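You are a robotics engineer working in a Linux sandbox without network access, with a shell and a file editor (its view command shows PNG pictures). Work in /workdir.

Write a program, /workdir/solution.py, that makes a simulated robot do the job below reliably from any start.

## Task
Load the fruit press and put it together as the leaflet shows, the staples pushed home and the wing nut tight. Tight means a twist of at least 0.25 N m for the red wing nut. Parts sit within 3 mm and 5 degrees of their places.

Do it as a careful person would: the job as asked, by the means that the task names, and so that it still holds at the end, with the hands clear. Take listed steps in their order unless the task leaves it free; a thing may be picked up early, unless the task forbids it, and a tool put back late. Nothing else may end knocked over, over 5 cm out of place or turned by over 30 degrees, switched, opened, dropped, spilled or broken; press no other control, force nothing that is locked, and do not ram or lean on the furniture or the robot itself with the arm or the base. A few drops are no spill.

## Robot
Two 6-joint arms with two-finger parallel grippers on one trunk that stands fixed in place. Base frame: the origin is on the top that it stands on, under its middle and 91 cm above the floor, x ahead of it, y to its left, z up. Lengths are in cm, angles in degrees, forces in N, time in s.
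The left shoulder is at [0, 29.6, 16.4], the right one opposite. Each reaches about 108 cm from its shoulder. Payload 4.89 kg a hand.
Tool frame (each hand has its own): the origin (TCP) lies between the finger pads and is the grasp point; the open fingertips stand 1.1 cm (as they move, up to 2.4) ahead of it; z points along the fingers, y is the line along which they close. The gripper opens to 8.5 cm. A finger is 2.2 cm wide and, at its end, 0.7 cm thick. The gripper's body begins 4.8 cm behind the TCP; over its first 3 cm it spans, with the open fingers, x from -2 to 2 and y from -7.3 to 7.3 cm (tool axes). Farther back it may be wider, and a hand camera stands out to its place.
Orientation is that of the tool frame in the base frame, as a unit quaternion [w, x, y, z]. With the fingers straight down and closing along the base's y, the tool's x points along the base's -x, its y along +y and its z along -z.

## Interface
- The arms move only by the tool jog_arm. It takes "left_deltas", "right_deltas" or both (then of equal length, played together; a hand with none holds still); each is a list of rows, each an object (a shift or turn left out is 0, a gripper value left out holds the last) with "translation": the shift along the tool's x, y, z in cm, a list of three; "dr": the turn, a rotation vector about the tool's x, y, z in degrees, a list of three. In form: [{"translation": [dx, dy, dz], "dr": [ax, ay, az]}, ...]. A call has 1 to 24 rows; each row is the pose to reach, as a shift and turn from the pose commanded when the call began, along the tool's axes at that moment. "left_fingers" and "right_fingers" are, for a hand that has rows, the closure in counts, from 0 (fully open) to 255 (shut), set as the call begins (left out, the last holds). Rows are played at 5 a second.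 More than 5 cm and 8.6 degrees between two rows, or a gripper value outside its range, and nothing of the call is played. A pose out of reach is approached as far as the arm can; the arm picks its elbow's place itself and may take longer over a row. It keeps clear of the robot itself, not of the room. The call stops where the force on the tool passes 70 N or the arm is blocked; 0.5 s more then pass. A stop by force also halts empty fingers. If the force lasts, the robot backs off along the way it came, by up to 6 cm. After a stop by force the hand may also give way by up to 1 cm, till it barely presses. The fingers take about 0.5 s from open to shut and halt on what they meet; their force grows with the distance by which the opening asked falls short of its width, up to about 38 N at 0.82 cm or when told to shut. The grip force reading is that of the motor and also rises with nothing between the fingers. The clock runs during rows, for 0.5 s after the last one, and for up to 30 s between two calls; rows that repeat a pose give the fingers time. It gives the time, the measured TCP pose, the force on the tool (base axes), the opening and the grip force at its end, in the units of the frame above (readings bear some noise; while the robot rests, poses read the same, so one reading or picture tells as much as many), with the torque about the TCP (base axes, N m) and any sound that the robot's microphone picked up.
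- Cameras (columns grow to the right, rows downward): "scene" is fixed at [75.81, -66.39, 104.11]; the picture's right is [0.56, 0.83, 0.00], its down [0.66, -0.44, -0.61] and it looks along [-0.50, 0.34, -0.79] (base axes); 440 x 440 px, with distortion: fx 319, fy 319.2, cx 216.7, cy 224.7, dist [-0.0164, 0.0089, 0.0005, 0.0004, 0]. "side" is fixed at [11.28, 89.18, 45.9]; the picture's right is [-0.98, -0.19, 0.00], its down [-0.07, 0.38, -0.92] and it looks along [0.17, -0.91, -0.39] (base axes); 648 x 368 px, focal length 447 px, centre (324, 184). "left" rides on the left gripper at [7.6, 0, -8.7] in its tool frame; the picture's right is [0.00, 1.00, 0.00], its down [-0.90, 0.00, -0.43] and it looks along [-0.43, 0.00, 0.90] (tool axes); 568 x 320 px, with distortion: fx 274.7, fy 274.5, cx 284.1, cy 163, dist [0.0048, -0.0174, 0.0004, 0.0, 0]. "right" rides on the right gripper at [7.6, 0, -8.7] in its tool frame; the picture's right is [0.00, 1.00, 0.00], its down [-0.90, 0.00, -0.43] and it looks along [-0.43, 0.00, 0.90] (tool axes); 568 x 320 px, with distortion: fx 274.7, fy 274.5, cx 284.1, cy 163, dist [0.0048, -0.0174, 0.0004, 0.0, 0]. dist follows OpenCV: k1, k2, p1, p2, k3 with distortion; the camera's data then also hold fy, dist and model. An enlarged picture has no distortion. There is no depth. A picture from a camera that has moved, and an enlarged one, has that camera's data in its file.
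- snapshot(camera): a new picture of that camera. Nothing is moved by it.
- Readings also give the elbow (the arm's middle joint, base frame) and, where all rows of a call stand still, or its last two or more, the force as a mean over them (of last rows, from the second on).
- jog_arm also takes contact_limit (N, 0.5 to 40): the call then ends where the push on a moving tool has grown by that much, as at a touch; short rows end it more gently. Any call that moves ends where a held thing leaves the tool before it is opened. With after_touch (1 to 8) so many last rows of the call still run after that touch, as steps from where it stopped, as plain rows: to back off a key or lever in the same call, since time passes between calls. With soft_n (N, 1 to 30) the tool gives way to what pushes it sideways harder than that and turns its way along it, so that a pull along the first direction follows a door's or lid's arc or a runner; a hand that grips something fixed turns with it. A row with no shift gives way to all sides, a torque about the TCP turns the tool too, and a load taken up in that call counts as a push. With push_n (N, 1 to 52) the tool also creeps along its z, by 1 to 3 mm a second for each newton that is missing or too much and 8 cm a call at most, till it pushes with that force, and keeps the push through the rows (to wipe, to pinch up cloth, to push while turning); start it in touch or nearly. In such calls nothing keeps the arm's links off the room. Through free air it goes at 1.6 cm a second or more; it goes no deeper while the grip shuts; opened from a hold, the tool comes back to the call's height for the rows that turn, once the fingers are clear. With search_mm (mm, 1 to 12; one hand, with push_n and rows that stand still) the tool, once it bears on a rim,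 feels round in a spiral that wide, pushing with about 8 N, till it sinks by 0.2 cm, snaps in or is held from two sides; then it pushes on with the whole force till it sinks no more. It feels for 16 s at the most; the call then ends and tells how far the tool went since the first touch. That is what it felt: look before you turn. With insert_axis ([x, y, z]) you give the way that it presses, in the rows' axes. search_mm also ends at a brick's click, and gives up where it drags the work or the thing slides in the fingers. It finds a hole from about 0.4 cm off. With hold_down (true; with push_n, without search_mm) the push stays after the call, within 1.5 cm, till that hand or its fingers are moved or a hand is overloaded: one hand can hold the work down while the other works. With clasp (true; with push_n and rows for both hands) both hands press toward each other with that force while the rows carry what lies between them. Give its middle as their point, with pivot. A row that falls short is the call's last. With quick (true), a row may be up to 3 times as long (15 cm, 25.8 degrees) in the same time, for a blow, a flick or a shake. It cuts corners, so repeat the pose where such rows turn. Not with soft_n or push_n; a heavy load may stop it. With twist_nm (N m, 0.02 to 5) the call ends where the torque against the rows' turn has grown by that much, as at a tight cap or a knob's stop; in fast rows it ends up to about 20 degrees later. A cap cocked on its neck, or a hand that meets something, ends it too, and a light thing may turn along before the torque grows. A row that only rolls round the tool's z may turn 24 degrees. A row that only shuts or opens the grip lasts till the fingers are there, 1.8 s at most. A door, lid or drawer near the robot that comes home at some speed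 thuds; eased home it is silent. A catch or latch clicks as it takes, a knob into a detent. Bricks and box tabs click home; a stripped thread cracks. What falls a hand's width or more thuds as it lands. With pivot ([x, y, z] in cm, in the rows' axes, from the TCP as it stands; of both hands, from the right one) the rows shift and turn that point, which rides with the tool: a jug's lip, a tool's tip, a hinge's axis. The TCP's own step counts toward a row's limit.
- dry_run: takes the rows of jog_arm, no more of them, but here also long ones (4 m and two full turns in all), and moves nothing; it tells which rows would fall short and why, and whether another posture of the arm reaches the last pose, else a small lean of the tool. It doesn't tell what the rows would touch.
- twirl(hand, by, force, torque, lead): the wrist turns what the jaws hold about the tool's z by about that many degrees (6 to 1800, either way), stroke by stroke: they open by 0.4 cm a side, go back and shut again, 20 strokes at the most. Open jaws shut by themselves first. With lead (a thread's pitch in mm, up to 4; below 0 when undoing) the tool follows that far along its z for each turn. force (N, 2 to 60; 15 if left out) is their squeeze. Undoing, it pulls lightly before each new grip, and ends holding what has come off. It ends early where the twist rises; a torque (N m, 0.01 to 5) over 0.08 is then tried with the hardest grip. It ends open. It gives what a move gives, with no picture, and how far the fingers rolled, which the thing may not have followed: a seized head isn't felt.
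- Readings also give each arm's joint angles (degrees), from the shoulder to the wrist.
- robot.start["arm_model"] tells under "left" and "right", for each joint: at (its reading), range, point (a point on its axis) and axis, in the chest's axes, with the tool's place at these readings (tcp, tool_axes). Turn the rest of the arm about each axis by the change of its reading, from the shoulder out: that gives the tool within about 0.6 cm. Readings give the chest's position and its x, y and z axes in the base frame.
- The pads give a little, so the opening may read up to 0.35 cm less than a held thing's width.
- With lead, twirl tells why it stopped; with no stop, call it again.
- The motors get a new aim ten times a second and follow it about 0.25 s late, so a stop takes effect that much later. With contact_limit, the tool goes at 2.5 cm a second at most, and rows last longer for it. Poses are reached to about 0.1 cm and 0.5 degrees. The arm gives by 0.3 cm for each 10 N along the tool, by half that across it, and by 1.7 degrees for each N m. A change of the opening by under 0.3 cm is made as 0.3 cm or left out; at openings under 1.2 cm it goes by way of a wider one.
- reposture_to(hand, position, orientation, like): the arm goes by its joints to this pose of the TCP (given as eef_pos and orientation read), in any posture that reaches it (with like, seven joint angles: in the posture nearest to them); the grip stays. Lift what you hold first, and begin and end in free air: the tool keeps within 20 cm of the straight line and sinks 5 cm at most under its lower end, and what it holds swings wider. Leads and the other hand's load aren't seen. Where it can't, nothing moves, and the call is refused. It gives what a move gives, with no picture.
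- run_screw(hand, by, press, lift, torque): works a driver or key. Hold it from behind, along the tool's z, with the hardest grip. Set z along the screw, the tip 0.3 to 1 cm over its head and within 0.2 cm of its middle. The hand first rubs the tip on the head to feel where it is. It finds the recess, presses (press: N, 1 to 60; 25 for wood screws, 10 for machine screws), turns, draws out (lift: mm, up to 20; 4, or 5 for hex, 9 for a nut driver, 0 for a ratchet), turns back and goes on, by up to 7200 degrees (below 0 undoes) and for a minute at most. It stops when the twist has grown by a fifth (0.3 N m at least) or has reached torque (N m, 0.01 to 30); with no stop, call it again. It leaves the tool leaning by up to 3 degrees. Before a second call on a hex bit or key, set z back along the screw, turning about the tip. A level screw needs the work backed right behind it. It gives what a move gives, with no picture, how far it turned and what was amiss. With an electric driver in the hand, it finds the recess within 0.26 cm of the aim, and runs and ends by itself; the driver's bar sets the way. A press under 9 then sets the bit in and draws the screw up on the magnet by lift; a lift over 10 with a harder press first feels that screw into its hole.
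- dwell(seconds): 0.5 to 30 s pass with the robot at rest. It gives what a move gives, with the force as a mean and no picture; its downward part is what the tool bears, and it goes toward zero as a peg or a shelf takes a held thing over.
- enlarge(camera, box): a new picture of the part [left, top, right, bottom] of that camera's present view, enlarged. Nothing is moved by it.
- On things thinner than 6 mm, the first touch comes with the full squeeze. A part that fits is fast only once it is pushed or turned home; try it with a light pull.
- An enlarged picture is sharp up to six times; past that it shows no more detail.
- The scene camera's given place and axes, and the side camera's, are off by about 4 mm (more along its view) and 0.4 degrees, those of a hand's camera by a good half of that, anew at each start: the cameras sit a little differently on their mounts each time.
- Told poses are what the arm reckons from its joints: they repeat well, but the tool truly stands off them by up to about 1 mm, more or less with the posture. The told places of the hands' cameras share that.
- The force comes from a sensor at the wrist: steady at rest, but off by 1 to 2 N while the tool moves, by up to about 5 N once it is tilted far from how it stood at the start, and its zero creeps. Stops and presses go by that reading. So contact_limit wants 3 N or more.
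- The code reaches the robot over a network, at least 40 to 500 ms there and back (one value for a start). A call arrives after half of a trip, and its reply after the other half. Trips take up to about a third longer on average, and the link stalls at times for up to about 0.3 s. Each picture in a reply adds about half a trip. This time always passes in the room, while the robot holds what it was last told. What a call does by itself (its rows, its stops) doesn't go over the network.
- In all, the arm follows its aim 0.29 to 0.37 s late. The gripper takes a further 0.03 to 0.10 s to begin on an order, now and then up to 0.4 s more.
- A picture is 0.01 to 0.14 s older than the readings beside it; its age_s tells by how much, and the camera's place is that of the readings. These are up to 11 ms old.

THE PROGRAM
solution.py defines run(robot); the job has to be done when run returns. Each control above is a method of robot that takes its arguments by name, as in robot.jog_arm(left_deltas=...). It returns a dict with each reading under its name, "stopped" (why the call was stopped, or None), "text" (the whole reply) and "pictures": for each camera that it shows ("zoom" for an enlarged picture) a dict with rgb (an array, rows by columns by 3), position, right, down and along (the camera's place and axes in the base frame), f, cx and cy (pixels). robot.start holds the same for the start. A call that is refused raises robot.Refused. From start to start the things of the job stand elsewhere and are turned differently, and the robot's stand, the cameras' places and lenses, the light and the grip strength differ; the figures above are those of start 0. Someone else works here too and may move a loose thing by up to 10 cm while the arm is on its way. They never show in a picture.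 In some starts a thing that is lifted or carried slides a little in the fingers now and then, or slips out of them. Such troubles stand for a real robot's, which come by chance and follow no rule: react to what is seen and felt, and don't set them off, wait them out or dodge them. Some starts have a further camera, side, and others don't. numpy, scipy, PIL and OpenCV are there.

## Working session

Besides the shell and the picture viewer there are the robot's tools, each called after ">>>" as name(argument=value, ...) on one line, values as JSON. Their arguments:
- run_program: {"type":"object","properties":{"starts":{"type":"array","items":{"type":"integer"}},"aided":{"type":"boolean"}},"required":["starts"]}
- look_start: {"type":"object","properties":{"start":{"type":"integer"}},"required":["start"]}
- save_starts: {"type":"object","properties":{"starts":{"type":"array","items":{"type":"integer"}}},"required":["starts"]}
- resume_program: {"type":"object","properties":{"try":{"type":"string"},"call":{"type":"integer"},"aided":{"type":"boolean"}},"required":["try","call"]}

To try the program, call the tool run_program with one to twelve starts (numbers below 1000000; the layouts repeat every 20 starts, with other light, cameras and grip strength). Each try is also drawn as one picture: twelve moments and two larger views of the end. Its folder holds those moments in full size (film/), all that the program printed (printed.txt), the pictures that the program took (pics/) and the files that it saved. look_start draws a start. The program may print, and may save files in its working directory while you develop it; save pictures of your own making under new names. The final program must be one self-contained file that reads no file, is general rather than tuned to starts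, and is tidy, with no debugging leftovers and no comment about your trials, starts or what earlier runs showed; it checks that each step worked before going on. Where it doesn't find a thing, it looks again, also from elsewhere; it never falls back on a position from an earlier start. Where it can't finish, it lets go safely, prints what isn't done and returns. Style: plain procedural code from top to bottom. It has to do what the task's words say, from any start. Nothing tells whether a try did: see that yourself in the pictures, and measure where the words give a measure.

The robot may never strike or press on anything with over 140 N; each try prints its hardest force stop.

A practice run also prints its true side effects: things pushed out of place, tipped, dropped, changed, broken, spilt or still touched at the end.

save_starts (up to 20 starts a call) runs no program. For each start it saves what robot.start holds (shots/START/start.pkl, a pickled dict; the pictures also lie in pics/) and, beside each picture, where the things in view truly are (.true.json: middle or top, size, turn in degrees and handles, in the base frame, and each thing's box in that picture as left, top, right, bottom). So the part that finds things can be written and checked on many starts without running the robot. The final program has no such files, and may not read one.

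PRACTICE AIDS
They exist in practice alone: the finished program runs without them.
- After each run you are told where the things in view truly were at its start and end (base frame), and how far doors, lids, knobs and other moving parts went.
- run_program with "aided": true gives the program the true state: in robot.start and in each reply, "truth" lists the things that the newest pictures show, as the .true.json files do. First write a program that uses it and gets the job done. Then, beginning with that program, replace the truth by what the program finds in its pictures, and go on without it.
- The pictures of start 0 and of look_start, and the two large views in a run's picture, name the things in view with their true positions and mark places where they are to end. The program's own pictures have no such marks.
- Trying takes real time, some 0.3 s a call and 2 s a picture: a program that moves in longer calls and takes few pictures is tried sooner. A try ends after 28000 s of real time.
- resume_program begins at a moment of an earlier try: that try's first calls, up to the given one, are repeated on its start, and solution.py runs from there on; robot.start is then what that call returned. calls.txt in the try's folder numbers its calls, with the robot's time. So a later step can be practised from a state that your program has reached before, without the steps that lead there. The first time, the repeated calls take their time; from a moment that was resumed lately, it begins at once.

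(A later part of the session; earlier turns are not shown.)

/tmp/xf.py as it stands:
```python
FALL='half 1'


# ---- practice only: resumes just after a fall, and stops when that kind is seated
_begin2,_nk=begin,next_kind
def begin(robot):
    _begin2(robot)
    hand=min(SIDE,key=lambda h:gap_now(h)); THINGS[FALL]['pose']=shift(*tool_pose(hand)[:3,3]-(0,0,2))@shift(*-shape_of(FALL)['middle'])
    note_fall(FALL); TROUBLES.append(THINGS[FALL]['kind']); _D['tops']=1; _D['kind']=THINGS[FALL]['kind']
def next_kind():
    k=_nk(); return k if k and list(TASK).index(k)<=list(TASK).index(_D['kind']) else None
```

>>> run_program(starts=[128,129,130,131,132,133,134,135], aided=false)

```text
start 128: the program ran to its end; ended at 2220 s after 1134 calls; force stops 0; side effects: none; picture: runs/027_start128/film.png
truly, at the start (base frame, cm): fruit press pan middle [37.0, -0.5, 9.5], turned -89.0 degrees; press basket half middle [53.8, 25.5, 5.3], turned -180.0 degrees; basket staple middle [24.6, 32.4, 4.0], turned -92.0 degrees; apple pulp bag middle [45.4, -24.5, 3.8], turned -90.0 degrees; half moon board middle [30.0, -23.0, 2.6], turned -137.0 degrees; pressing block middle [14.2, 7.7, 1.2], turned 1.0 degrees; press basket half middle [33.6, 27.6, 5.5], turned -92.0 degrees; basket staple middle [24.8, 37.4, 4.0], turned -92.0 degrees; apple pulp bag middle [22.2, -43.7, 3.8], turned -20.0 degrees; half moon board middle [14.2, -20.0, 1.4], turned 106.0 degrees; pressing block middle [17.4, 21.2, 2.0], turned -123.0 degrees; pressure plate middle [46.3, -37.0, 2.4], turned -80.0 degrees; brass thrust washer middle [33.5, -41.9, 2.2], turned -90.0 degrees; red wing nut middle [33.5, -35.1, 2.7], turned 0.0 degrees; fruit press leaflet middle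 [62.0, -0.1, 13.3], turned -88.0 degrees; dark press board middle [35.0, -31.5, 1.6], turned -90.0 degrees
truly, at the end (base frame, cm): fruit press pan middle [37.0, -0.5, 9.5], turned -89.0 degrees; press basket half middle [34.6, -0.5, 8.3], turned 91.0 degrees; basket staple middle [38.2, -8.6, 11.7], turned -89.0 degrees; apple pulp bag middle [41.6, -0.4, 6.6], turned -88.0 degrees; half moon board middle [34.8, -0.6, 10.6], turned 91.0 degrees; pressing block middle [38.1, 1.9, 13.2], turned 92.0 degrees; press basket half middle [41.8, -0.4, 8.3], turned -89.0 degrees; basket staple middle [38.0, 7.6, 11.7], turned -88.0 degrees; apple pulp bag middle [34.9, -0.6, 6.6], turned 91.0 degrees; half moon board middle [41.7, -0.3, 10.6], turned -88.0 degrees; pressing block middle [38.3, -2.7, 13.2], turned 93.0 degrees; pressure plate middle [38.2, -0.4, 15.6], turned -169.0 degrees; brass thrust washer middle [38.3, -0.5, 17.0], turned 173.0 degrees; red wing nut middle [38.2, -0.5, 18.7], turned -118.0 degrees
truly, parts that move: island near top drawer slides from 0 (shut) to 482 (open) mm: 0 at the start, 0 to 0 on the way, 0 at the end
the left hand was stopped lifting the half 1
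the fingers did not close on the block 1 as they should
the washer does not go down to its seat
the press is put together

start 129: the program ran to its end; ended at 1724 s after 767 calls; force stops 0; side effects: none; picture: runs/027_start129/film.png
truly, at the start (base frame, cm): fruit press pan middle [37.6, 6.7, 9.5], turned -91.0 degrees; press basket half middle [46.7, 37.9, 5.5], turned -127.0 degrees; basket staple middle [25.2, 39.3, 4.0], turned -95.0 degrees; apple pulp bag middle [18.2, -26.9, 3.1], turned 84.0 degrees; half moon board middle [27.5, -14.0, 2.6], turned 103.0 degrees; pressing block middle [16.9, 9.3, 1.2], turned -1.0 degrees; press basket half middle [34.0, 34.1, 5.5], turned -95.0 degrees; basket staple middle [25.6, 44.3, 4.0], turned -95.0 degrees; apple pulp bag middle [44.0, -26.8, 3.8], turned 85.0 degrees; half moon board middle [21.7, -39.0, 2.2], turned -13.0 degrees; pressing block middle [15.6, -1.9, 1.2], turned 60.0 degrees; pressure plate middle [53.0, -23.3, 1.9], turned -178.0 degrees; brass thrust washer middle [34.4, -34.4, 2.2], turned -89.0 degrees; red wing nut middle [34.4, -27.6, 2.7], turned 1.0 degrees; fruit press leaflet middle [62.7, 4.6, 13.3], turned -91.0 degrees; dark press board middle [35.8, -24.0, 1.6], turned -89.0 degrees
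truly, at the end (base frame, cm): fruit press pan middle [37.6, 6.7, 9.5], turned -91.0 degrees; press basket half middle [35.3, 6.7, 8.3], turned 89.0 degrees; basket staple middle [39.0, 14.7, 11.7], turned -90.0 degrees; apple pulp bag middle [42.2, 6.6, 6.6], turned -90.0 degrees; half moon board middle [42.2, 6.6, 10.6], turned -91.0 degrees; pressing block middle [38.8, 4.4, 13.2], turned -90.0 degrees; press basket half middle [42.5, 6.5, 8.3], turned -91.0 degrees; basket staple middle [38.7, -1.5, 11.7], turned -90.0 degrees; apple pulp bag middle [35.4, 6.7, 6.6], turned 89.0 degrees; half moon board middle [35.4, 6.6, 10.6], turned 90.0 degrees; pressing block middle [38.8, 9.0, 13.2], turned 90.0 degrees; pressure plate middle [38.8, 6.7, 15.6], turned 122.0 degrees; brass thrust washer middle [38.8, 6.6, 17.0], turned -153.0 degrees; red wing nut middle [38.8, 6.7, 18.7], turned -116.0 degrees
the press is put together

start 130: the program ran to its end; ended at 1753 s after 936 calls; force stops 0; side effects: none; picture: runs/027_start130/film.png
truly, at the start (base frame, cm): fruit press pan middle [32.5, -1.7, 9.5], turned -92.0 degrees; press basket half middle [43.7, 33.5, 5.5], turned -81.0 degrees; basket staple middle [23.6, 34.7, 4.0], turned -81.0 degrees; apple pulp bag middle [44.7, -20.6, 3.8], turned -77.0 degrees; half moon board middle [33.3, -22.9, 2.6], turned -50.0 degrees; pressing block middle [32.5, 48.4, 1.1], turned 18.0 degrees; press basket half middle [33.3, 31.8, 5.5], turned -81.0 degrees; basket staple middle [22.8, 39.6, 4.0], turned -81.0 degrees; apple pulp bag middle [16.2, -20.7, 2.6], turned -153.0 degrees; half moon board middle [23.1, -41.1, 2.6], turned -114.0 degrees; pressing block middle [41.9,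 20.1, 2.4], turned 89.0 degrees; pressure plate middle [42.7, -47.7, 1.9], turned -175.0 degrees; brass thrust washer middle [34.4, -41.8, 2.2], turned -91.0 degrees; red wing nut middle [34.5, -35.0, 2.7], turned -1.0 degrees; beech press board middle [34.2, 31.9, 1.9], turned -81.0 degrees; dark press board middle [36.0, -31.4, 1.6], turned -91.0 degrees
truly, at the end (base frame, cm): fruit press pan middle [32.5, -1.7, 9.5], turned -92.0 degrees; press basket half middle [37.4, -1.9, 8.3], turned -93.0 degrees; basket staple middle [33.3, -9.9, 11.7], turned 87.0 degrees; apple pulp bag middle [37.1, -1.9, 6.6], turned -92.0 degrees; half moon board middle [37.2, -1.9, 10.6], turned -92.0 degrees; pressing block middle [33.7, -4.2, 13.2], turned 88.0 degrees; press basket half middle [30.1, -1.6, 8.3], turned 87.0 degrees; basket staple middle [34.1, 6.3, 11.7], turned 87.0 degrees; apple pulp bag middle [30.4, -1.6, 6.6], turned 88.0 degrees; half moon board middle [30.4, -1.6, 10.6], turned 88.0 degrees; pressing block middle [33.8, 0.5, 13.2], turned -92.0 degrees; pressure plate middle [33.8, -1.8, 15.6], turned 81.0 degrees; brass thrust washer middle [33.8, -1.8, 17.0], turned -149.0 degrees; red wing nut middle [33.7, -1.7, 18.7], turned -118.0 degrees
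truly, parts that move: island near top drawer slides from 0 (shut) to 482 (open) mm: 0 at the start, 0 to 0 on the way, 0 at the end
stopped in row 6 (left hand): the held thing left the tool; the commanded pose is now the measured one
stopped in row 16 (left hand): the held thing left the tool; the commanded pose is now the measured one
the press is put together

start 131: the program ran to its end; ended at 1818 s after 914 calls; force stops 0; side effects: none; picture: runs/027_start131/film.png
truly, at the start (base frame, cm): fruit press pan middle [32.9, 0.7, 9.5], turned -94.0 degrees; press basket half middle [50.9, 34.4, 5.1], turned 26.0 degrees; basket staple middle [23.3, 34.4, 4.0], turned -83.0 degrees; apple pulp bag middle [44.7, -33.4, 3.8], turned -83.0 degrees; half moon board middle [24.4, -22.2, 2.6], turned 66.0 degrees; pressing block middle [22.4, 31.1, 2.4], turned -81.0 degrees; press basket half middle [32.9, 31.2, 5.5], turned -83.0 degrees; basket staple middle [22.6, 39.4, 4.0], turned -83.0 degrees; apple pulp bag middle [39.9, -18.6, 3.8], turned 160.0 degrees; half moon board middle [15.1, -30.3, 1.4], turned 92.0 degrees; pressing block middle [16.1, -1.8, 1.2], turned 172.0 degrees; pressure plate middle [55.1, -29.2, 1.2], turned -166.0 degrees; brass thrust washer middle [33.5, -41.9, 2.2], turned -90.0 degrees; red wing nut middle [33.5, -35.1, 2.7], turned 0.0 degrees; fruit press leaflet middle [62.7, -0.1, 13.3], turned -88.0 degrees; dark press board middle [35.0, -31.5, 1.6], turned -90.0 degrees
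truly, at the end (base frame, cm): fruit press pan middle [32.9, 0.7, 9.5], turned -95.0 degrees; press basket half middle [30.6, 1.0, 8.3], turned 85.0 degrees; basket staple middle [34.9, 8.8, 11.7], turned 85.0 degrees; apple pulp bag middle [37.5, 0.3, 6.6], turned -94.0 degrees; half moon board middle [30.7, 1.1, 10.6], turned 86.0 degrees; pressing block middle [34.0, -1.6, 13.2], turned 86.0 degrees; press basket half middle [37.7, 0.4, 8.3], turned -95.0 degrees; basket staple middle [33.4, -7.4, 11.7], turned 84.0 degrees; apple pulp bag middle [30.8, 0.9, 6.6], turned 85.0 degrees; half moon board middle [37.6, 0.4, 10.6], turned -94.0 degrees; pressing block middle [34.3, 3.0, 13.2], turned 86.0 degrees; pressure plate middle [34.1, 0.7, 15.6], turned 103.0 degrees; brass thrust washer middle [34.1, 0.7, 17.0], turned -88.0 degrees; red wing nut middle [34.1, 0.6, 18.7], turned -8.0 degrees
the right hand was stopped lifting the moon 1
the press is put together

start 132: the program ran to its end; ended at 1402 s after 782 calls; force stops 0; side effects: none; picture: runs/027_start132/film.png
truly, at the start (base frame, cm): fruit press pan middle [35.0, -1.5, 9.5], turned -90.0 degrees; press basket half middle [56.4, 40.3, 3.3], turned -67.0 degrees; basket staple middle [25.4, 34.9, 4.0], turned -87.0 degrees; apple pulp bag middle [48.3, -27.3, 3.8], turned 12.0 degrees; half moon board middle [29.0, -20.6, 2.6], turned -92.0 degrees; pressing block middle [24.9, 16.3, 2.3], turned -44.0 degrees; press basket half middle [34.8, 31.0, 5.5], turned -87.0 degrees; basket staple middle [25.2, 39.9, 4.0], turned -87.0 degrees; apple pulp bag middle [33.0, -50.2, 2.6], turned 0.0 degrees; half moon board middle [22.3, -41.9, 2.6], turned -81.0 degrees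; pressing block middle [17.4, 1.6, 1.2], turned -163.0 degrees; pressure plate middle [47.3, -43.1, 2.4], turned 103.0 degrees; brass thrust washer middle [33.5, -41.9, 2.2], turned -90.0 degrees; red wing nut middle [33.5, -35.1, 2.7], turned 0.0 degrees; fruit press leaflet middle [63.1, 0.7, 13.3], turned -89.0 degrees; dark press board middle [35.0, -31.5, 1.6], turned -90.0 degrees
truly, at the end (base frame, cm): fruit press pan middle [35.0, -1.5, 9.5], turned -90.0 degrees; press basket half middle [32.6, -1.5, 8.3], turned 90.0 degrees; basket staple middle [36.2, 6.6, 11.7], turned 91.0 degrees; apple pulp bag middle [32.9, -1.5, 6.6], turned 90.0 degrees; half moon board middle [32.8, -1.5, 10.6], turned 91.0 degrees; pressing block middle [36.2, -3.9, 13.2], turned 90.0 degrees; press basket half middle [39.8, -1.5, 8.3], turned -90.0 degrees; basket staple middle [36.1, -9.6, 11.7], turned -90.0 degrees; apple pulp bag middle [39.5, -1.6, 6.6], turned -89.0 degrees; half moon board middle [39.7, -1.5, 10.6], turned -90.0 degrees; pressing block middle [36.3, 0.8, 13.2], turned 90.0 degrees; pressure plate middle [36.3, -1.6, 15.6], turned 44.0 degrees; brass thrust washer middle [36.3, -1.5, 17.0], turned -88.0 degrees; red wing nut middle [36.2, -1.5, 18.7], turned 34.0 degrees
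the press is put together

start 133: the program ran to its end; ended at 1842 s after 953 calls; force stops 0; side effects: none; picture: runs/027_start133/film.png
truly, at the start (base frame, cm): fruit press pan middle [37.8, -1.5, 9.5], turned -84.0 degrees; press basket half middle [57.2, 36.4, 3.3], turned -18.0 degrees; basket staple middle [26.6, 33.3, 4.0], turned -89.0 degrees; apple pulp bag middle [46.8, -22.2, 3.8], turned -118.0 degrees; half moon board middle [15.3, -13.9, 1.4], turned -74.0 degrees; pressing block middle [25.5, 16.5, 2.4], turned -42.0 degrees; press basket half middle [35.8, 29.0, 5.5], turned -89.0 degrees; basket staple middle [26.5, 38.3, 4.0], turned -89.0 degrees; apple pulp bag middle [54.5, -38.5, 3.3], turned -10.0 degrees; half moon board middle [30.8, -23.9, 2.6], turned -53.0 degrees; pressing block middle [21.9, 47.0, 1.2], turned 91.0 degrees; pressure plate middle [16.5, -28.0, 1.2], turned -107.0 degrees; brass thrust washer middle [34.2, -40.9, 2.2], turned -93.0 degrees; red wing nut middle [34.5, -34.1, 2.7], turned -3.0 degrees; fruit press leaflet middle [63.0, -1.5, 13.3], turned -90.0 degrees; dark press board middle [36.1, -30.6, 1.6], turned -93.0 degrees
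truly, at the end (base frame, cm): fruit press pan middle [37.8, -1.5, 9.5], turned -84.0 degrees; press basket half middle [42.6, -1.0, 8.3], turned -84.0 degrees; basket staple middle [38.3, 6.8, 11.7], turned 96.0 degrees; apple pulp bag middle [35.7, -1.7, 6.6], turned 95.0 degrees; half moon board middle [42.5, -1.0, 10.6], turned -84.0 degrees; pressing block middle [38.8, 0.9, 13.2], turned 96.0 degrees; press basket half middle [35.4, -1.7, 8.3], turned 95.0 degrees; basket staple middle [39.8, -9.4, 11.7], turned 95.0 degrees; apple pulp bag middle [42.4, -1.1, 6.6], turned -85.0 degrees; half moon board middle [35.5, -1.7, 10.6], turned 96.0 degrees; pressing block middle [39.3, -3.8, 13.2], turned 96.0 degrees; pressure plate middle [39.0, -1.5, 15.6], turned 154.0 degrees; brass thrust washer middle [39.1, -1.5, 17.0], turned 174.0 degrees; red wing nut middle [39.0, -1.4, 18.7], turned -112.0 degrees
truly, parts that move: island near top drawer slides from 0 (shut) to 482 (open) mm: 0 at the start, 0 to 0 on the way, 0 at the end
the fingers did not close on the moon 1 as they should
stopped in row 13 (left hand): the held thing left the tool; the commanded pose is now the measured one
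the press is put together

start 134: the program ran to its end; ended at 1988 s after 954 calls; force stops 0; side effects: none; picture: runs/027_start134/film.png
truly, at the start (base frame, cm): fruit press pan middle [34.5, -0.4, 9.5], turned -92.0 degrees; press basket half middle [47.9, 34.6, 5.5], turned -59.0 degrees; basket staple middle [26.0, 35.9, 4.0], turned -94.0 degrees; apple pulp bag middle [40.6, -25.1, 3.8], turned -78.0 degrees; half moon board middle [27.0, -24.4, 2.6], turned 143.0 degrees; pressing block middle [21.9, 29.0, 2.4], turned 167.0 degrees; press basket half middle [34.8, 30.7, 5.5], turned -94.0 degrees; basket staple middle [26.4, 40.8, 4.0], turned -94.0 degrees; apple pulp bag middle [13.3, -1.0, 2.6], turned -9.0 degrees; half moon board middle [21.8, -43.6, 2.6], turned 4.0 degrees; pressing block middle [35.7, 46.4, 2.0], turned 132.0 degrees; pressure plate middle [44.1, -40.4, 2.4], turned -148.0 degrees; brass thrust washer middle [32.6, -41.8, 2.2], turned -82.0 degrees; red wing nut middle [31.6, -35.1, 2.7], turned 8.0 degrees; fruit press leaflet middle [63.1, -2.2, 13.3], turned -91.0 degrees; dark press board middle [32.6, -31.3, 1.6], turned -82.0 degrees
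truly, at the end (base frame, cm): fruit press pan middle [34.5, -0.4, 9.5], turned -92.0 degrees; press basket half middle [39.2, -0.6, 8.3], turned -92.0 degrees; basket staple middle [35.8, 7.8, 11.7], turned -91.0 degrees; apple pulp bag middle [32.3, -0.4, 6.6], turned 87.0 degrees; half moon board middle [32.2, -0.3, 10.6], turned 88.0 degrees; pressing block middle [35.7, 1.8, 13.2], turned 89.0 degrees; press basket half middle [32.1, -0.3, 8.3], turned 88.0 degrees; basket staple middle [35.4, -8.6, 11.7], turned -92.0 degrees; apple pulp bag middle [38.9, -0.6, 6.6], turned -91.0 degrees; half moon board middle [39.0, -0.5, 10.6], turned -92.0 degrees; pressing block middle [35.7, -2.7, 13.2], turned 88.0 degrees; pressure plate middle [35.8, -0.4, 15.6], turned 118.0 degrees; brass thrust washer middle [35.7, -0.5, 17.0], turned -25.0 degrees; red wing nut middle [35.7, -0.4, 18.7], turned -120.0 degrees
truly, parts that move: island near top drawer slides from 0 (shut) to 482 (open) mm: 0 at the start, 0 to 0 on the way, 0 at the end
the left hand was stopped lifting the half 2
stopped in row 20 (left hand): the held thing left the tool; the commanded pose is now the measured one
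the press is put together

start 135: the program ran to its end; ended at 1431 s after 779 calls; force stops 0; side effects: none; picture: runs/027_start135/film.png
truly, at the start (base frame, cm): fruit press pan middle [35.0, -1.5, 9.5], turned -90.0 degrees; press basket half middle [49.9, 32.8, 5.1], turned -151.0 degrees; basket staple middle [26.3, 33.5, 4.0], turned -88.0 degrees; apple pulp bag middle [45.4, -24.5, 3.8], turned -90.0 degrees; half moon board middle [29.2, -19.7, 2.6], turned -95.0 degrees; pressing block middle [44.3, 16.3, 2.4], turned -16.0 degrees; press basket half middle [35.5, 29.4, 5.5], turned -88.0 degrees; basket staple middle [26.1, 38.5, 4.0], turned -88.0 degrees; apple pulp bag middle [46.2, -39.2, 3.8], turned 41.0 degrees; half moon board middle [12.8, -25.5, 1.4], turned 138.0 degrees; pressing block middle [19.5, 26.6, 2.0], turned 117.0 degrees; pressure plate middle [19.7, -39.2, 2.2], turned 110.0 degrees; brass thrust washer middle [33.5, -41.9, 2.2], turned -90.0 degrees; red wing nut middle [33.5, -35.1, 2.7], turned 0.0 degrees; fruit press leaflet middle [64.0, -5.2, 13.3], turned -92.0 degrees; beech press board middle [36.4, 29.4, 1.9], turned -88.0 degrees
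truly, at the end (base frame, cm): fruit press pan middle [35.0, -1.5, 9.5], turned -90.0 degrees; press basket half middle [32.6, -1.5, 8.3], turned 90.0 degrees; basket staple middle [36.1, 6.7, 11.7], turned -93.0 degrees; apple pulp bag middle [39.5, -1.5, 6.6], turned -89.0 degrees; half moon board middle [32.8, -1.4, 10.6], turned 91.0 degrees; pressing block middle [36.2, 0.8, 13.2], turned 90.0 degrees; press basket half middle [39.8, -1.6, 8.3], turned -90.0 degrees; basket staple middle [36.3, -9.6, 11.7], turned -90.0 degrees; apple pulp bag middle [32.8, -1.5, 6.6], turned 89.0 degrees; half moon board middle [39.6, -1.5, 10.6], turned -89.0 degrees; pressing block middle [36.2, -3.8, 13.2], turned -90.0 degrees; pressure plate middle [36.2, -1.5, 15.6], turned 129.0 degrees; brass thrust washer middle [36.2, -1.5, 17.0], turned 149.0 degrees; red wing nut middle [36.2, -1.5, 18.7], turned -87.0 degrees
truly, parts that move: island near top drawer slides from 0 (shut) to 482 (open) mm: 0 at the start, 0 to 0 on the way, 0 at the end
the press is put together
```

```bash
cd /workdir && cat tools/x_drop.py && cat tools/t_stuck.py && for d in runs/01[2-9]_* runs/02[01]_*; do [ -f $d/log.txt ] && grep -H -A2 "held thing left" $d/log.txt | grep -E "\] fall " | cut -c6-150; done
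```

```text
# ---- practice only: lets parts fall somewhere on their way to the press, to try the recovery
_bring=bring_to_seat
_DR={'done':set()}
def bring_to_seat(robot,hand,place):
    name=held_name(hand); kind=THINGS[name]['kind']
    if 'dice' not in _DR:
        _DR['dice']=np.random.default_rng(int(abs(THINGS['pan']['pose'][0,3])*1e6)); print('drops',DROPS(_DR))
    key=(kind,len(seated(kind)))
    if key in _DR['plan'] and key not in _DR['done']:
        _DR['done'].add(key)
        poses=route(hand,tool_for(hand,THINGS['pan']['pose']@lifted(place,kind,HOVER)),gap_now(hand),True)
        poses=poses[:1+int(len(poses)*_DR['dice'].uniform(0,0.85))]; play(robot,hand,poses+poses[-1:])
        _log('DROP',name,middle_of(name))
        set_fingers(robot,hand,gap_now(hand)+1.0); noted(robot.dwell(seconds=1.0)); set_fingers(robot,hand,0)
        raise Trouble('the held thing left the tool')
    return _bring(robot,hand,place)
def DROPS(D):
    keys=[(k,i) for k in TASK for i in range(len(TASK[k][0]))]
    D['plan']=[keys[i] for i in sorted(D['dice'].choice(len(keys),4,replace=False))]; return D['plan']
"""t_stuck.py dump...: replays the planning after an examine dump"""
exec(open('/workdir/tools/dev.py').read())
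for f in sys.argv[1:]:
    d=undump(f); name=d['name']; READING.update(tried=[],barred=[])
    pose,score=searched_fit(name,d['views'],THINGS[name]['pose']); THINGS[name]['pose']=pose
    kind=THINGS[name]['kind']; taken=[THINGS[o]['seat'] for o in seated(kind)]
    goals=[THINGS['pan']['pose']@seat@like for n,seat in enumerate(TASK[kind][0]) if n not in taken for like in likes_of(kind)]
    G=takeable(name,pose); print(f,name,middle_of(name),'score %.2f'%score,'axes z',pose[2,:3],'takeable',len(G))
    for g in G[:14]:
        print('  ',g['number'],'%.2f'%g['merit'],(pose@g['pose'])[:3,2],['%.1f'%plan_taking(name,pose,h,g)['room'] for h in SIDE])
    t=time.time(); print(' move',bool(plan_move(name,pose,G,goals)),'detour',bool(plan_detour(name,G,goals)),'handover',bool(plan_handover(name,G,goals)),
       'clear',bool(plan_clearing(name,G)) if 'plan_clearing' in globals() else None,'%.0fs'%(time.time()-t))
013_start47/log.txt-[655 1272s] fall nut [ 33.31 -35.1    2.43] yaw -0.4 tilt 0.2 | err [ 0.41  1.   -0.27] true yaw -5 tilt 0
016_start46/log.txt-[307 665s] fall staple 2 [19.64 44.04  5.9 ] yaw -87.2 tilt 0.7 | err [-0.16 -0.06  1.9 ] true yaw -86 tilt 0
016_start70/log.txt-[320 698s] fall staple 2 [22.31 39.49  5.63] yaw 99.4 tilt 0.7 | err [-0.39 -0.11  1.63] true yaw -80 tilt 0
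020_start44/log.txt-[739 1498s] fall nut [ 32.33 -33.95   2.42] yaw -1.3 tilt 0.1 | err [-0.17 -0.15 -0.28] true yaw -2 tilt 0
020_start70/log.txt-[125 319s] fall bag 2 [ 16.18 -20.81   2.78] yaw -153.6 tilt 0.8 | err [-0.32  0.09  0.18] true yaw -159 tilt 0
020_start70/log.txt-[733 1722s] fall moon 2 [45.89 50.03  2.41] yaw -11.8 tilt 163.3 | err [ -7.91 -32.07  36.41] true yaw 85 tilt 120
021_start27/log.txt-[417 969s] fall moon 2 [ 23.17 -19.53   2.63] yaw -161.3 tilt 2.7 | err [10.07  0.57  1.33] true yaw -152 tilt 144
021_start27/log.txt-[814 2102s] fall moon 2 [ 15.83 -23.17   4.09] yaw -41.6 tilt 123.6 | err [13.03 -3.47  2.69] true yaw -113 tilt 0
021_start57/log.txt-[770 1684s] fall nut [ 35.06 -35.16   2.42] yaw 0.5 tilt 0.3 | err [-0.24  0.64 -0.28] true yaw -1 tilt 0
```

```bash
cd /workdir && cat tools/t_fallen.py tools/dev.py tools/mk.sh tools/lg.sh tools/j.py; python3 tools/t_stuck.py runs/025_start114/f202_examine.pkl 2>&1 | tail -20
```

```text
"""t_fallen.py rests | first count kinds...: plans for parts that have fallen into any stable rest"""
exec(open('/workdir/tools/t_cover.py').read().split("def scene(")[0])
def rests_of(K):
    c='/tmp/rests_%s.pkl'%K
    if os.path.exists(c): return pickle.load(open(c,'rb'))
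    shape=SHAPES[K]; P=shape['edges'][:,:3]; dice=np.random.default_rng(0)
    Q=dice.uniform(P.min(0),P.max(0),(200000,3)); inside=np.any([depth_outside(s,Q)<0 for s in shape['solids']],0)
    if K in('plate','washer','nut'): inside&=norm(Q[:,:2],axis=1)>0.85
    com=Q[inside].mean(0); com[np.abs(com)<0.03]=0; P=P-com; out=[]
    for d in unit(dice.normal(size=(300,3))):
        for s in [0.12]*40+[0.04]*20+[0.01]*10+[0.003]*10:
            D=unit(np.vstack([d,d+dice.normal(size=(30,3))*s])); d=D[(D@P.T).max(1).argmin()]
        key=np.array([abs(d[0]),d[1] if K in('bag','half','moon') else abs(d[1]),abs(d[2]) if K in('bag','washer','block') else d[2]])
        if K in('plate','washer'): key=np.array([0,norm(key[:2]),key[2]])
        for o in out:
            if norm(o[0]-key)<0.15: o[2]+=1; break
        else: out.append([key,d,1])
    out=sorted([(n/300,d) for k,d,n in out if n>2],key=lambda o:-o[0]); pickle.dump(out,open(c,'wb')); return out
def scene(seed,kinds):
    dice=np.random.default_rng(seed)
    T=pickle.load(open(STOCKS[dice.integers(len(STOCKS))],'rb')); THINGS.clear(); THINGS.update(T); READING.update(tried=[],barred=[],time=0)
    K=kinds[seed%len(kinds)]; pan=THINGS['pan']['pose']; R=rests_of(K); r=seed//len(kinds)%len(R)
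    for kind in TASK:
        names=[n for n in THINGS if THINGS[n]['kind']==kind]
        if kind==K: break
        for i,n in enumerate(names): THINGS[n].update(pose=pan@TASK[kind][0][i],seat=i)
    name=names[0]; shape=SHAPES[K]; THINGS.pop('holder of '+name,None)
    if len(names)>1 and dice.random()<0.5: THINGS[names[1]].update(pose=pan@TASK[K][0][0],seat=0)
    boards=[(SHAPES['board'],t['pose']) for t in THINGS.values() if t['kind']=='board']
    rest=frame(Rotation.align_vectors([[0,0,-1]],[R[r][1]])[0].as_matrix())
    while True:
        c=dice.uniform((12,-48),(54,48))
        if min(norm(c-s[:2]) for s in SHOULDER.values())<14: continue
        p=shift(*c)@turn(z=dice.uniform(0,360))@rest@shift(*-shape['middle']); pts=moved(p,shape['edges'][:,:3]); floor=np.zeros(len(pts))
        for s,b in boards: floor[depth_outside(s['solids'][0][:-2],moved(inv(b),pts))<0]=BOARD_TOP
        if floor.min()!=floor.max(): continue
        pose=shift(z=(floor-pts[:,2]).max())@p
        gap=distance_between(shape,pose,[(s,q) for s,q in obstacles(name) if s is not SHAPES['board']],9)
        if gap>1.0: break
    THINGS[name]['pose']=pose
    return name,gap,r
def one(a):
    name,gap,r=scene(*a); how,seat,goal,dt,move=plan_test(name); p=THINGS[name]['pose']
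    return how.split('(')[0],r,'%d %s rest %d %s yaw %.0f tilt %.0f gap %.1f %s %.0fs'%(a[0],name,r,middle_of(name),yaw_of(p),tilt_of(p),gap,how,dt)
if __name__=='__main__':
    import collections
    if sys.argv[1]=='rests':
        for K in TASK: print(K,' | '.join('%d: %.2f %s'%(i,p,d) for i,(p,d) in enumerate(rests_of(K))))
        sys.exit()
    kinds=sys.argv[3:]; C=collections.defaultdict(str)
    seeds=[int(x) for x in sys.argv[1].split(',')] if ',' in sys.argv[1] else range(int(sys.argv[1]),int(sys.argv[1])+int(sys.argv[2]))
    with Pool(2) as p:
        for how,r,text in p.imap(one,[(s,kinds) for s in seeds]):
            C[text.split()[1],r]+=(how or '.')[0]
            if how=='NONE' and os.environ.get('V') or ',' in sys.argv[1]: print(text,flush=True)
    for k in sorted(C): print(k,C[k])
import glob, json, pickle, sys, time, os
sys.path.insert(0,'/workdir/tools')
from mont import montage
for _f in sorted(glob.glob('/workdir/src/[0-9]*.py')):
    exec(compile(open(_f).read(), _f, 'exec'))
np.set_printoptions(precision=2, suppress=True, linewidth=170)
KIND={'fruit press pan':'pan','press basket half':'half','basket staple':'staple','apple pulp bag':'bag','half moon board':'moon','pressing block':'block','pressure plate':'plate','brass thrust washer':'washer','red wing nut':'nut','fruit press leaflet':'leaflet'}
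def truth(i):
    seen={}
    for f in glob.glob(f'/workdir/shots/{i%20}/pics/*.true.json'):
        for t in json.load(open(f))['things']:
            if t['name'] in KIND: seen[(t['name'],tuple(t['centre']))]=dict(t,kind=KIND[t['name']])
    return list(seen.values())
def true_pose(t):
    R=turn(z=t['yaw']); m=SHAPES[t['kind']]['middle'] if t['kind']!='pan' else np.array([0,-1.25,9.5])
    return shift(*t['centre'])@R@shift(*-m)
def load(path,hand=None):
    z=pickle.load(open(path,'rb'))
    return view_of(z,hand or ('left' if 'left' in os.path.basename(path) else 'right'))
def overlay(view,items,k=2,gam=0.7,blockers=(),crop=None):
    im=cv2.resize((255*(view['rgb']/255.)**gam).astype(np.uint8),None,fx=k,fy=k,interpolation=cv2.INTER_CUBIC)
    allp=[]
    for shape,pose in items:
        e=visible_edges(shape,pose,view,blockers)
        px=(projected(view,moved(pose,e[:,:3]))[0]+0.5)*k-0.5; allp.append(px)
        for p in px: cv2.circle(im,(int(p[0]*16),int(p[1]*16)),14,(0,255,255),-1,cv2.LINE_AA,4)
    if crop and len(np.vstack(allp)):
        p=np.vstack(allp); lo=np.maximum(p.min(0)-crop,0).astype(int); hi=(p.max(0)+crop).astype(int); im=im[lo[1]:hi[1],lo[0]:hi[0]]
    return im[::-1,::-1].copy()
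SHOULDER.update(left=np.array([6,42,16.4]),right=np.array([6,-42,16.4]))
def free_mask(view):
    free=np.ones(view['rgb'].shape[:2],np.float32)
    tool=view['told']@inv(CAMERA)
    g=gripper_shape(OPEN); pts=g['edges'][:,:3]
    for planes in g['solids'][3:-1]:
        p=pts[np.abs(depth_outside(planes,pts))<0.02]
        if len(p): cv2.fillConvexPoly(free,cv2.convexHull(projected(view,moved(tool,p))[0].astype(np.int32)),0)
    return cv2.erode(free,np.ones((9,9)))
def survey_views(s):
    V=[load(f'runs/006_start{s}/{h}{j}.pkl') for h in ('left','right') for j in range(5)]
    for v in V: v['free']=free_mask(v)
    return V,[load(f'runs/006_start{s}/{h}{j}_pan.pkl') for h in ('left','right') for j in (1,2,4)]
STARTS=[0,1,3,4,5,6,8,9,10,12,13,14]
def revive(v):
    rgb=v['rgb'] if v['rgb'].ndim==3 else cv2.imdecode(v['rgb'],1)
    return {**v,'rgb':rgb,'slopes':{},**({'free':np.float32(v['free'])} if 'free' in v else {})}
def undump(f):
    d=pickle.load(open(f,'rb')); d['views']=[revive(v) for v in d['views']]
    for G,k in ((THINGS,'things'),(HELD,'held'),(MOUNT,'mount'),(READING,'reading')): G.clear(); G.update(d[k])
    return d
def err(T,kind,pose):
    c=moved(pose,SHAPES[kind]['middle'] if kind!='pan' else (0,-1.25,9.5))
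    L=[x for x in T if KIND.get(x['name'])==kind]
    if not L: return np.full(3,np.nan),None
    x=min(L,key=lambda x:norm(c-x['centre'])); return c-x['centre'],x
#!/bin/bash
# mk.sh [state.pkl] [extra.py]: debug build
cd /workdir
if [ -n "$1" ] && [ "$1" != "-" ]; then echo "RESUME='/workdir/$1'" > /tmp/res.py; else echo "RESUME=None" > /tmp/res.py; fi
python3 tools/build.py tools/debug.py /tmp/res.py $2 && python3 tools/names.py
#!/bin/bash
# lg.sh RUN from to [grep -v pattern]: log lines between two call numbers, shortened
awk -v a=$2 -v b=$3 '{n=substr($1,2)+0; if (substr($1,1,1)=="[" && n>=a && n<=b) print}' /workdir/runs/$1/log.txt | grep -vE "${4:-stock| pan |agreement}" | sed -E 's/ +/ /g; s/\[ /[/g; s/ \]/]/g; s/true yaw/ty/; s/; the commanded.*//; s/stopped in row//' | cut -c1-${5:-200}
"""j.py RUN scale n1 n2...: stacks debug overlays into v/a.png"""
import sys,glob,cv2,numpy as np
ims=[cv2.imread(f) for n in sys.argv[3:] for f in sorted(glob.glob('/workdir/runs/%s/d%03d_*.jpg'%(sys.argv[1],int(n))))]
w=max(i.shape[1] for i in ims)
im=np.vstack([np.pad(i,((0,2),(0,w-i.shape[1]),(0,0))) for i in ims]); k=float(sys.argv[2])
cv2.imwrite('/workdir/v/a.png',cv2.resize(im,None,fx=k,fy=k,interpolation=cv2.INTER_AREA))
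runs/025_start114/f202_examine.pkl bag 1 [ 36.39 -15.19   3.18] score 0.74 axes z [0.01 0.96 0.28] takeable 0
 move False detour False handover False clear False 1s
```

```bash
cd /workdir && cat tools/t_cover.py && export OMP_NUM_THREADS=1 OPENBLAS_NUM_THREADS=1 && python3 tools/t_fallen.py rests && (time V=1 timeout 560 python3 tools/t_fallen.py 5000 96 bag moon block plate nut washer) 2>&1 | tail -50
```

```text
"""t_cover.py first count [kinds]: plans for parts put at random places"""
exec(open('/workdir/tools/t_plan.py').read().split("def one(f):\n    stock")[0])
ALL=[t for i in range(20) for t in truth(i)]
STOCKS=sorted(glob.glob('/tmp/stock_*'))
def scene(seed,kinds):
    dice=np.random.default_rng(seed)
    T=pickle.load(open(STOCKS[dice.integers(len(STOCKS))],'rb')); THINGS.clear(); THINGS.update(T); READING.update(tried=[],barred=[],time=0)
    K=kinds[seed%len(kinds)]; pan=THINGS['pan']['pose']
    for kind in TASK:
        names=[n for n in THINGS if THINGS[n]['kind']==kind]
        if kind==K: break
        for i,n in enumerate(names): THINGS[n].update(pose=pan@TASK[kind][0][i],seat=i)
    name=names[0]; shape=SHAPES[K]; P=[t['centre'] for t in ALL if t['kind']==K]
    if len(names)>1 and dice.random()<0.5: THINGS[names[1]].update(pose=pan@TASK[K][0][0],seat=0)
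    boards=[(SHAPES['board'],t['pose']) for t in THINGS.values() if t['kind']=='board']
    while True:
        c=np.array(P[dice.integers(len(P))][:2])+dice.normal(size=2)*(3 if K not in('nut',) else 6)
        rest=turn(x=-90) if K=='half' and dice.random()<0.2 else turn(y=90) if K=='block' and dice.random()<0.15 else turn()
        yaw=dice.uniform(0,360); best=None
        if min(norm(c-s[:2]) for s in SHOULDER.values())<13.5 or c[0]<8: continue
        if seed>=1000 and min(norm(c-s[:2]) for s in SHOULDER.values())>18.5: continue
        for lean in [(0,0)]+[xy for a in (8,16,24) for xy in arc(a,count=8)]:
            p=shift(*c)@turn(*lean)@turn(z=yaw)@rest@shift(*-shape['middle']); pts=moved(p,shape['edges'][:,:3])
            floor=np.zeros(len(pts))
            for s,b in boards: floor[depth_outside(s['solids'][0][:-2],moved(inv(b),pts))<0]=BOARD_TOP
            p=shift(z=(floor-pts[:,2]).max())@p; z=moved(p,shape['middle'])[2]
            if not best or z<best[0]-0.02: best=z,p
        pose=best[1]; others=[(shape_of(n),t['pose']) for n,t in THINGS.items() if n!=name and t['kind']!='board']+[(POLE,np.eye(4))]
        gap=distance_between(shape,pose,others,9); pts=moved(pose,shape['edges'][:,:3])
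        if gap>1.0 and distance_between(shape,pose,[(COLLAR,shift(*s[:2])) for s in SHOULDER.values()])>0 and min(norm(pts[:,:2]-s[:2],axis=1).min() for s in SHOULDER.values())>7.7: break
    THINGS[name]['pose']=pose
    return name,gap
def one(a):
    name,gap=scene(*a); how,seat,goal,dt,move=plan_test(name); p=THINGS[name]['pose']
    return how.split('(')[0],'%d %s %s yaw %.0f tilt %.0f gap %.1f %s %s %.0fs'%(a[0],name,middle_of(name),yaw_of(p),tilt_of(p),gap,how,'room %.1f'%move.get('room',9) if move else '',dt),move and move.get('room',9)
if __name__=='__main__':
    import collections
    kinds=sys.argv[3:] or ['bag','moon','block','half','plate','moon','block','bag','nut']; C=collections.Counter()
    seeds=[int(x) for x in sys.argv[1].split(',')] if ',' in sys.argv[1] else range(int(sys.argv[1]),int(sys.argv[1])+int(sys.argv[2]))
    with Pool(2) as p:
        for how,text,room in p.imap(one,[(s,kinds) for s in seeds]):
            C[text.split()[1],how]+=1
            if how=='NONE' or room<1.0 or ',' in sys.argv[1]: print(text,flush=True)
    print(sorted(C.items()))
bag 0: 0.36 [0.12 0.99 0.  ] | 1: 0.36 [-0.  0. -1.] | 2: 0.28 [-0. -1.  0.]
half 0: 0.44 [-0.  1. -0.] | 1: 0.25 [ 0. -1.  0.] | 2: 0.17 [-0.  0.  1.] | 3: 0.14 [-0.  0. -1.]
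staple 0: 0.79 [ 1.  0. -0.] | 1: 0.14 [-0. -1. -0.] | 2: 0.07 [-0.  0.  1.]
moon 0: 0.33 [-0. -0. -1.] | 1: 0.29 [0.  0.6 0.8] | 2: 0.25 [-0.   -0.71  0.7 ] | 3: 0.12 [ 0. -0.  1.]
block 0: 0.49 [ 1. -0. -0.] | 1: 0.47 [-0. -0. -1.] | 2: 0.04 [ 0. -1.  0.]
plate 0: 0.58 [-0. -0.  1.] | 1: 0.42 [-0. -0. -1.]
washer 0: 1.00 [-0. -0. -1.]
nut 0: 0.52 [ 0.23 -0.97  0.  ] | 1: 0.26 [-0.  0.  1.] | 2: 0.22 [-0.  0. -1.]
5011 moon 1 rest 3 [14.38  1.96  1.39] yaw -157 tilt 180 gap 3.8 NONE(0 grasps) 1s
5028 bag 1 rest 1 [19.1  47.    2.59] yaw -74 tilt 0 gap 1.6 NONE(0 grasps) 1s
('bag', 0) HHHHHH
('bag', 1) .N...
('bag', 2) HHHHH
('block', 0) HHHHH
('block', 1) .....
('block', 2) ......
('moon', 0) ....
('moon', 1) HHHH
('moon', 2) HHHH
('moon', 3) NHHH
('nut', 0) HHHHH
('nut', 1) HHHHH
('nut', 2) ...D.D
('plate', 0) HHHHHHHH
('plate', 1) ........
('washer', 0) ................

real	2m49.608s
user	5m34.859s
sys	0m0.139s
```

```bash
cd /workdir && cat tools/sub.py tools/mkfall.sh tools/x_fall.py && sed -n 1,40p tools/t_plan.py && ls runs/025_start114/*.pkl | tr '\n' ' ' && tools/lg.sh 025_start114 150 240 | head -50
```

```text
"""sub(file, old, new): exact single replacement in a source file"""
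def sub(f,old,new,n=1):
    p='/workdir/'+f if '/' in f else '/workdir/src/'+f
    s=open(p).read()
    assert s.count(old)>=1 and (n==0 or s.count(old)==n), (f,old[:60],s.count(old))
    open(p,'w').write(s.replace(old,new))
def between(f,a,b,new):
    p='/workdir/'+f if '/' in f else '/workdir/src/'+f
    s=open(p).read(); i=s.index(a); j=s.index(b,i+1) if b else len(s)
    open(p,'w').write(s[:i]+new+s[j:])
#!/bin/bash
# mkfall.sh RUN call 'name'
cd /workdir
S=$(ls runs/$1/state*.pkl | sed -E 's/.*state([0-9]+).pkl/\1/' | sort -n | awk -v c=$2 '$1<c{l=$1} END{print l}')
(echo "FALL='$3'"; cat tools/x_fall.py) > /tmp/xf.py
tools/mk.sh runs/$1/state$S.pkl /tmp/xf.py; echo state $S


# ---- practice only: resumes just after a fall, and stops when that kind is seated
_begin2,_nk=begin,next_kind
def begin(robot):
    _begin2(robot)
    hand=min(SIDE,key=lambda h:gap_now(h)); THINGS[FALL]['pose']=shift(*tool_pose(hand)[:3,3]-(0,0,2))@shift(*-shape_of(FALL)['middle'])
    note_fall(FALL); TROUBLES.append(THINGS[FALL]['kind']); _D['tops']=1; _D['kind']=THINGS[FALL]['kind']
def next_kind():
    k=_nk(); return k if k and list(TASK).index(k)<=list(TASK).index(_D['kind']) else None
"""t_plan.py [filter]: plans the whole job from the saved first surveys"""
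exec(open('/workdir/tools/t_stock.py').read().split("def one(")[0])
def stock(f):
    c='/tmp/stock_%s.pkl'%f.split('/')[-2]
    if not os.path.exists(c):
        V,T=loadsurvey(f); take_stock(V); pickle.dump(THINGS,open(c,'wb'))
    T=pickle.load(open(c,'rb')); THINGS.clear(); THINGS.update(T); READING.update(tried=[],barred=[],time=0)
def plan_test(name):
    kind=THINGS[name]['kind']; t0=time.time()
    taken=[THINGS[o]['seat'] for o in seated(kind)]
    places=[(n,seat@like) for n,seat in enumerate(TASK[kind][0]) if n not in taken for like in likes_of(kind)]
    goals,grasps=[THINGS['pan']['pose']@p for n,p in places],takeable(name,THINGS[name]['pose'])
    move=plan_move(name,THINGS[name]['pose'],grasps,goals); how=''
    if not move:
        d=plan_detour(name,grasps,goals)
        if d: how='DETOUR(%s room %.1f slant %d)'%(d['hand'][0],d['room'],d['slant']); move=plan_move(name,d['goal'],takeable(name,d['goal']),goals)
        else:
            h=plan_handover(name,grasps,goals); how='HANDOVER' if h else 'CLEAR' if plan_clearing(name,grasps) else 'NONE(%d grasps)'%len(grasps)
            if h: move=plan_passing(name,h['hand'],h['grasp'],goals,h['parking'])
    i=next(i for i,g in enumerate(goals) if g is move['goal']) if move else 0
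    return how,places[i][0],goals[i],time.time()-t0,move
def one(f):
    stock(f); out=[]; tt=0
    for kind in TASK:
        for name in sorted([n for n in THINGS if THINGS[n]['kind']==kind],key=lambda n:-THINGS[n]['score']):
            how,seat,goal,dt,move=plan_test(name); tt+=dt
            if move and move.get('room',9)<1.8 or move and move.get('slant'): how+=' %s room %.1f slant %d'%(move['hand'][0],move['room'],move['slant'])
            if how: out.append('%s %s %.0fs'%(name,how,dt))
            THINGS[name].update(pose=goal,seat=seat)
    return '%s %.0fs '%(f.split('/')[-2],tt)+' | '.join(out)
if __name__=='__main__':
    with Pool(2) as p: print('\n'.join(p.map(one,files(),1)))
runs/025_start114/f075_examine.pkl runs/025_start114/f078_grip.pkl runs/025_start114/f082_held.pkl runs/025_start114/f086_held.pkl runs/025_start114/f155_examine.pkl runs/025_start114/f162_grip.pkl runs/025_start114/f166_held.pkl runs/025_start114/f170_held.pkl runs/025_start114/f176_sight_pan.pkl runs/025_start114/f178_held.pkl runs/025_start114/f182_sight_pan.pkl runs/025_start114/f184_held.pkl runs/025_start114/f189_held.pkl runs/025_start114/f193_sight_pan.pkl runs/025_start114/f195_check_seat.pkl runs/025_start114/f202_examine.pkl runs/025_start114/f261_sight_pan.pkl runs/025_start114/f263_check_seat.pkl runs/025_start114/f268_examine.pkl runs/025_start114/f334_sight_pan.pkl runs/025_start114/f336_check_seat.pkl runs/025_start114/f341_examine.pkl runs/025_start114/f409_sight_pan.pkl runs/025_start114/f411_check_seat.pkl runs/025_start114/f418_examine.pkl runs/025_start114/f472_sight_pan.pkl runs/025_start114/f474_check_seat.pkl runs/025_start114/f479_examine.pkl runs/025_start114/f547_sight_pan.pkl runs/025_start114/f549_check_seat.pkl runs/025_start114/f556_examine.pkl runs/025_start114/f620_sight_pan.pkl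 runs/025_start114/f622_check_seat.pkl runs/025_start114/f627_examine.pkl runs/025_start114/f687_sight_pan.pkl runs/025_start114/f689_check_seat.pkl runs/025_start114/f694_examine.pkl runs/025_start114/state151.pkl runs/025_start114/state195.pkl runs/025_start114/state263.pkl runs/025_start114/state336.pkl runs/025_start114/state411.pkl runs/025_start114/state474.pkl runs/025_start114/state549.pkl runs/025_start114/state622.pkl runs/025_start114/state65.pkl runs/025_start114/state689.pkl runs/025_start114/survey151.pkl runs/025_start114/survey255.pkl runs/025_start114/survey328.pkl runs/025_start114/survey36.pkl runs/025_start114/survey403.pkl runs/025_start114/survey468.pkl runs/025_start114/survey543.pkl runs/025_start114/survey616.pkl runs/025_start114/survey65.pkl runs/025_start114/survey681.pkl [151 322s] === state bag 2
[155 359s] examine bag 2 2 0.64 [13.44 -0.98 2.56] yaw -8.6 tilt 0.5 | err [0.14 0.02 -0.04] ty -9 tilt 0
[161 375s] take bag 2 left 60 tip [2.2 3.32 2.06] no 83 tilt 25 open 6.4 room 3.0 slant 0
[165 383s] closed 4.56
[166 383s] held bag 2 1 0.69 gap 4.56 slip [-0.08 0.02 0.19] [-0.01 -0.81 -0.24] [13.28 -1. 2.52] yaw -8.6 tilt 0.9 | err [-0.02 -0.1 -0.08] ty -9 tilt 0
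[170 390s] held bag 2 1 0.64 gap 4.56 slip [-0.16 0.04 0.22] [-0.07 -0.8 -0.17] [13.2 -1.01 13.69] yaw -8.6 tilt 0.7 | err [-0.1 -0.11 -0.11] ty -9 tilt 0
[178 401s] held bag 2 2 0.62 gap 4.56 slip [-0.01 -0.08 0.1] [-0.27 -0.39 -0.23] [31.71 -0.2 24.06] yaw 88.5 tilt 0.8 | err [0.01 0.1 -0.04] ty 88 tilt 1
[184 411s] held bag 2 2 0.71 gap 4.56 slip [-0.04 -0.09 0.12] [-0.32 -0.38 0.03] [31.73 -0.38 7.57] yaw 88.2 tilt 0.5 | err [-0.07 0.02 -0.03] ty 88 tilt 1
[187 417s] touch -0.03 [0.5 0.6 0.6]
[189 417s] held bag 2 2 0.69 gap 4.56 slip [-0.02 -0.12 0.12] [-0.56 -0.41 0.1] [32.33 -0.33 6.56] yaw 88.7 tilt 0.2 | err [-0.07 0.07 -0.04] ty 89 tilt 0
[189 417s] seat bag 2 0.69 ok off [0.05 0.03 0.29 0.23] [0.03 0.04 3.98] [32.33 -0.33 6.56] yaw 88.7 tilt 0.2 | err [-0.07 0.07 -0.04] ty 89 tilt 0
[195 421s] seat bag 2 0.72 ok off [0.04 0.06 0.33 0.46] [0.02 0.04 3.95] [32.33 -0.36 6.53] yaw 88.7 tilt 0.5 | err [-0.07 0.04 -0.07] ty 89 tilt 0
[195 421s] === state bag 1
[202 436s] examine bag 1 2 0.74 [36.39 -15.19 3.18] yaw 4.1 tilt 73.8 | err [0.09 -0.09 0.08] ty 3 tilt 75
[202 436s] detour bag 1 None
[202 436s] PRINT there is no way to take the bag 1
```

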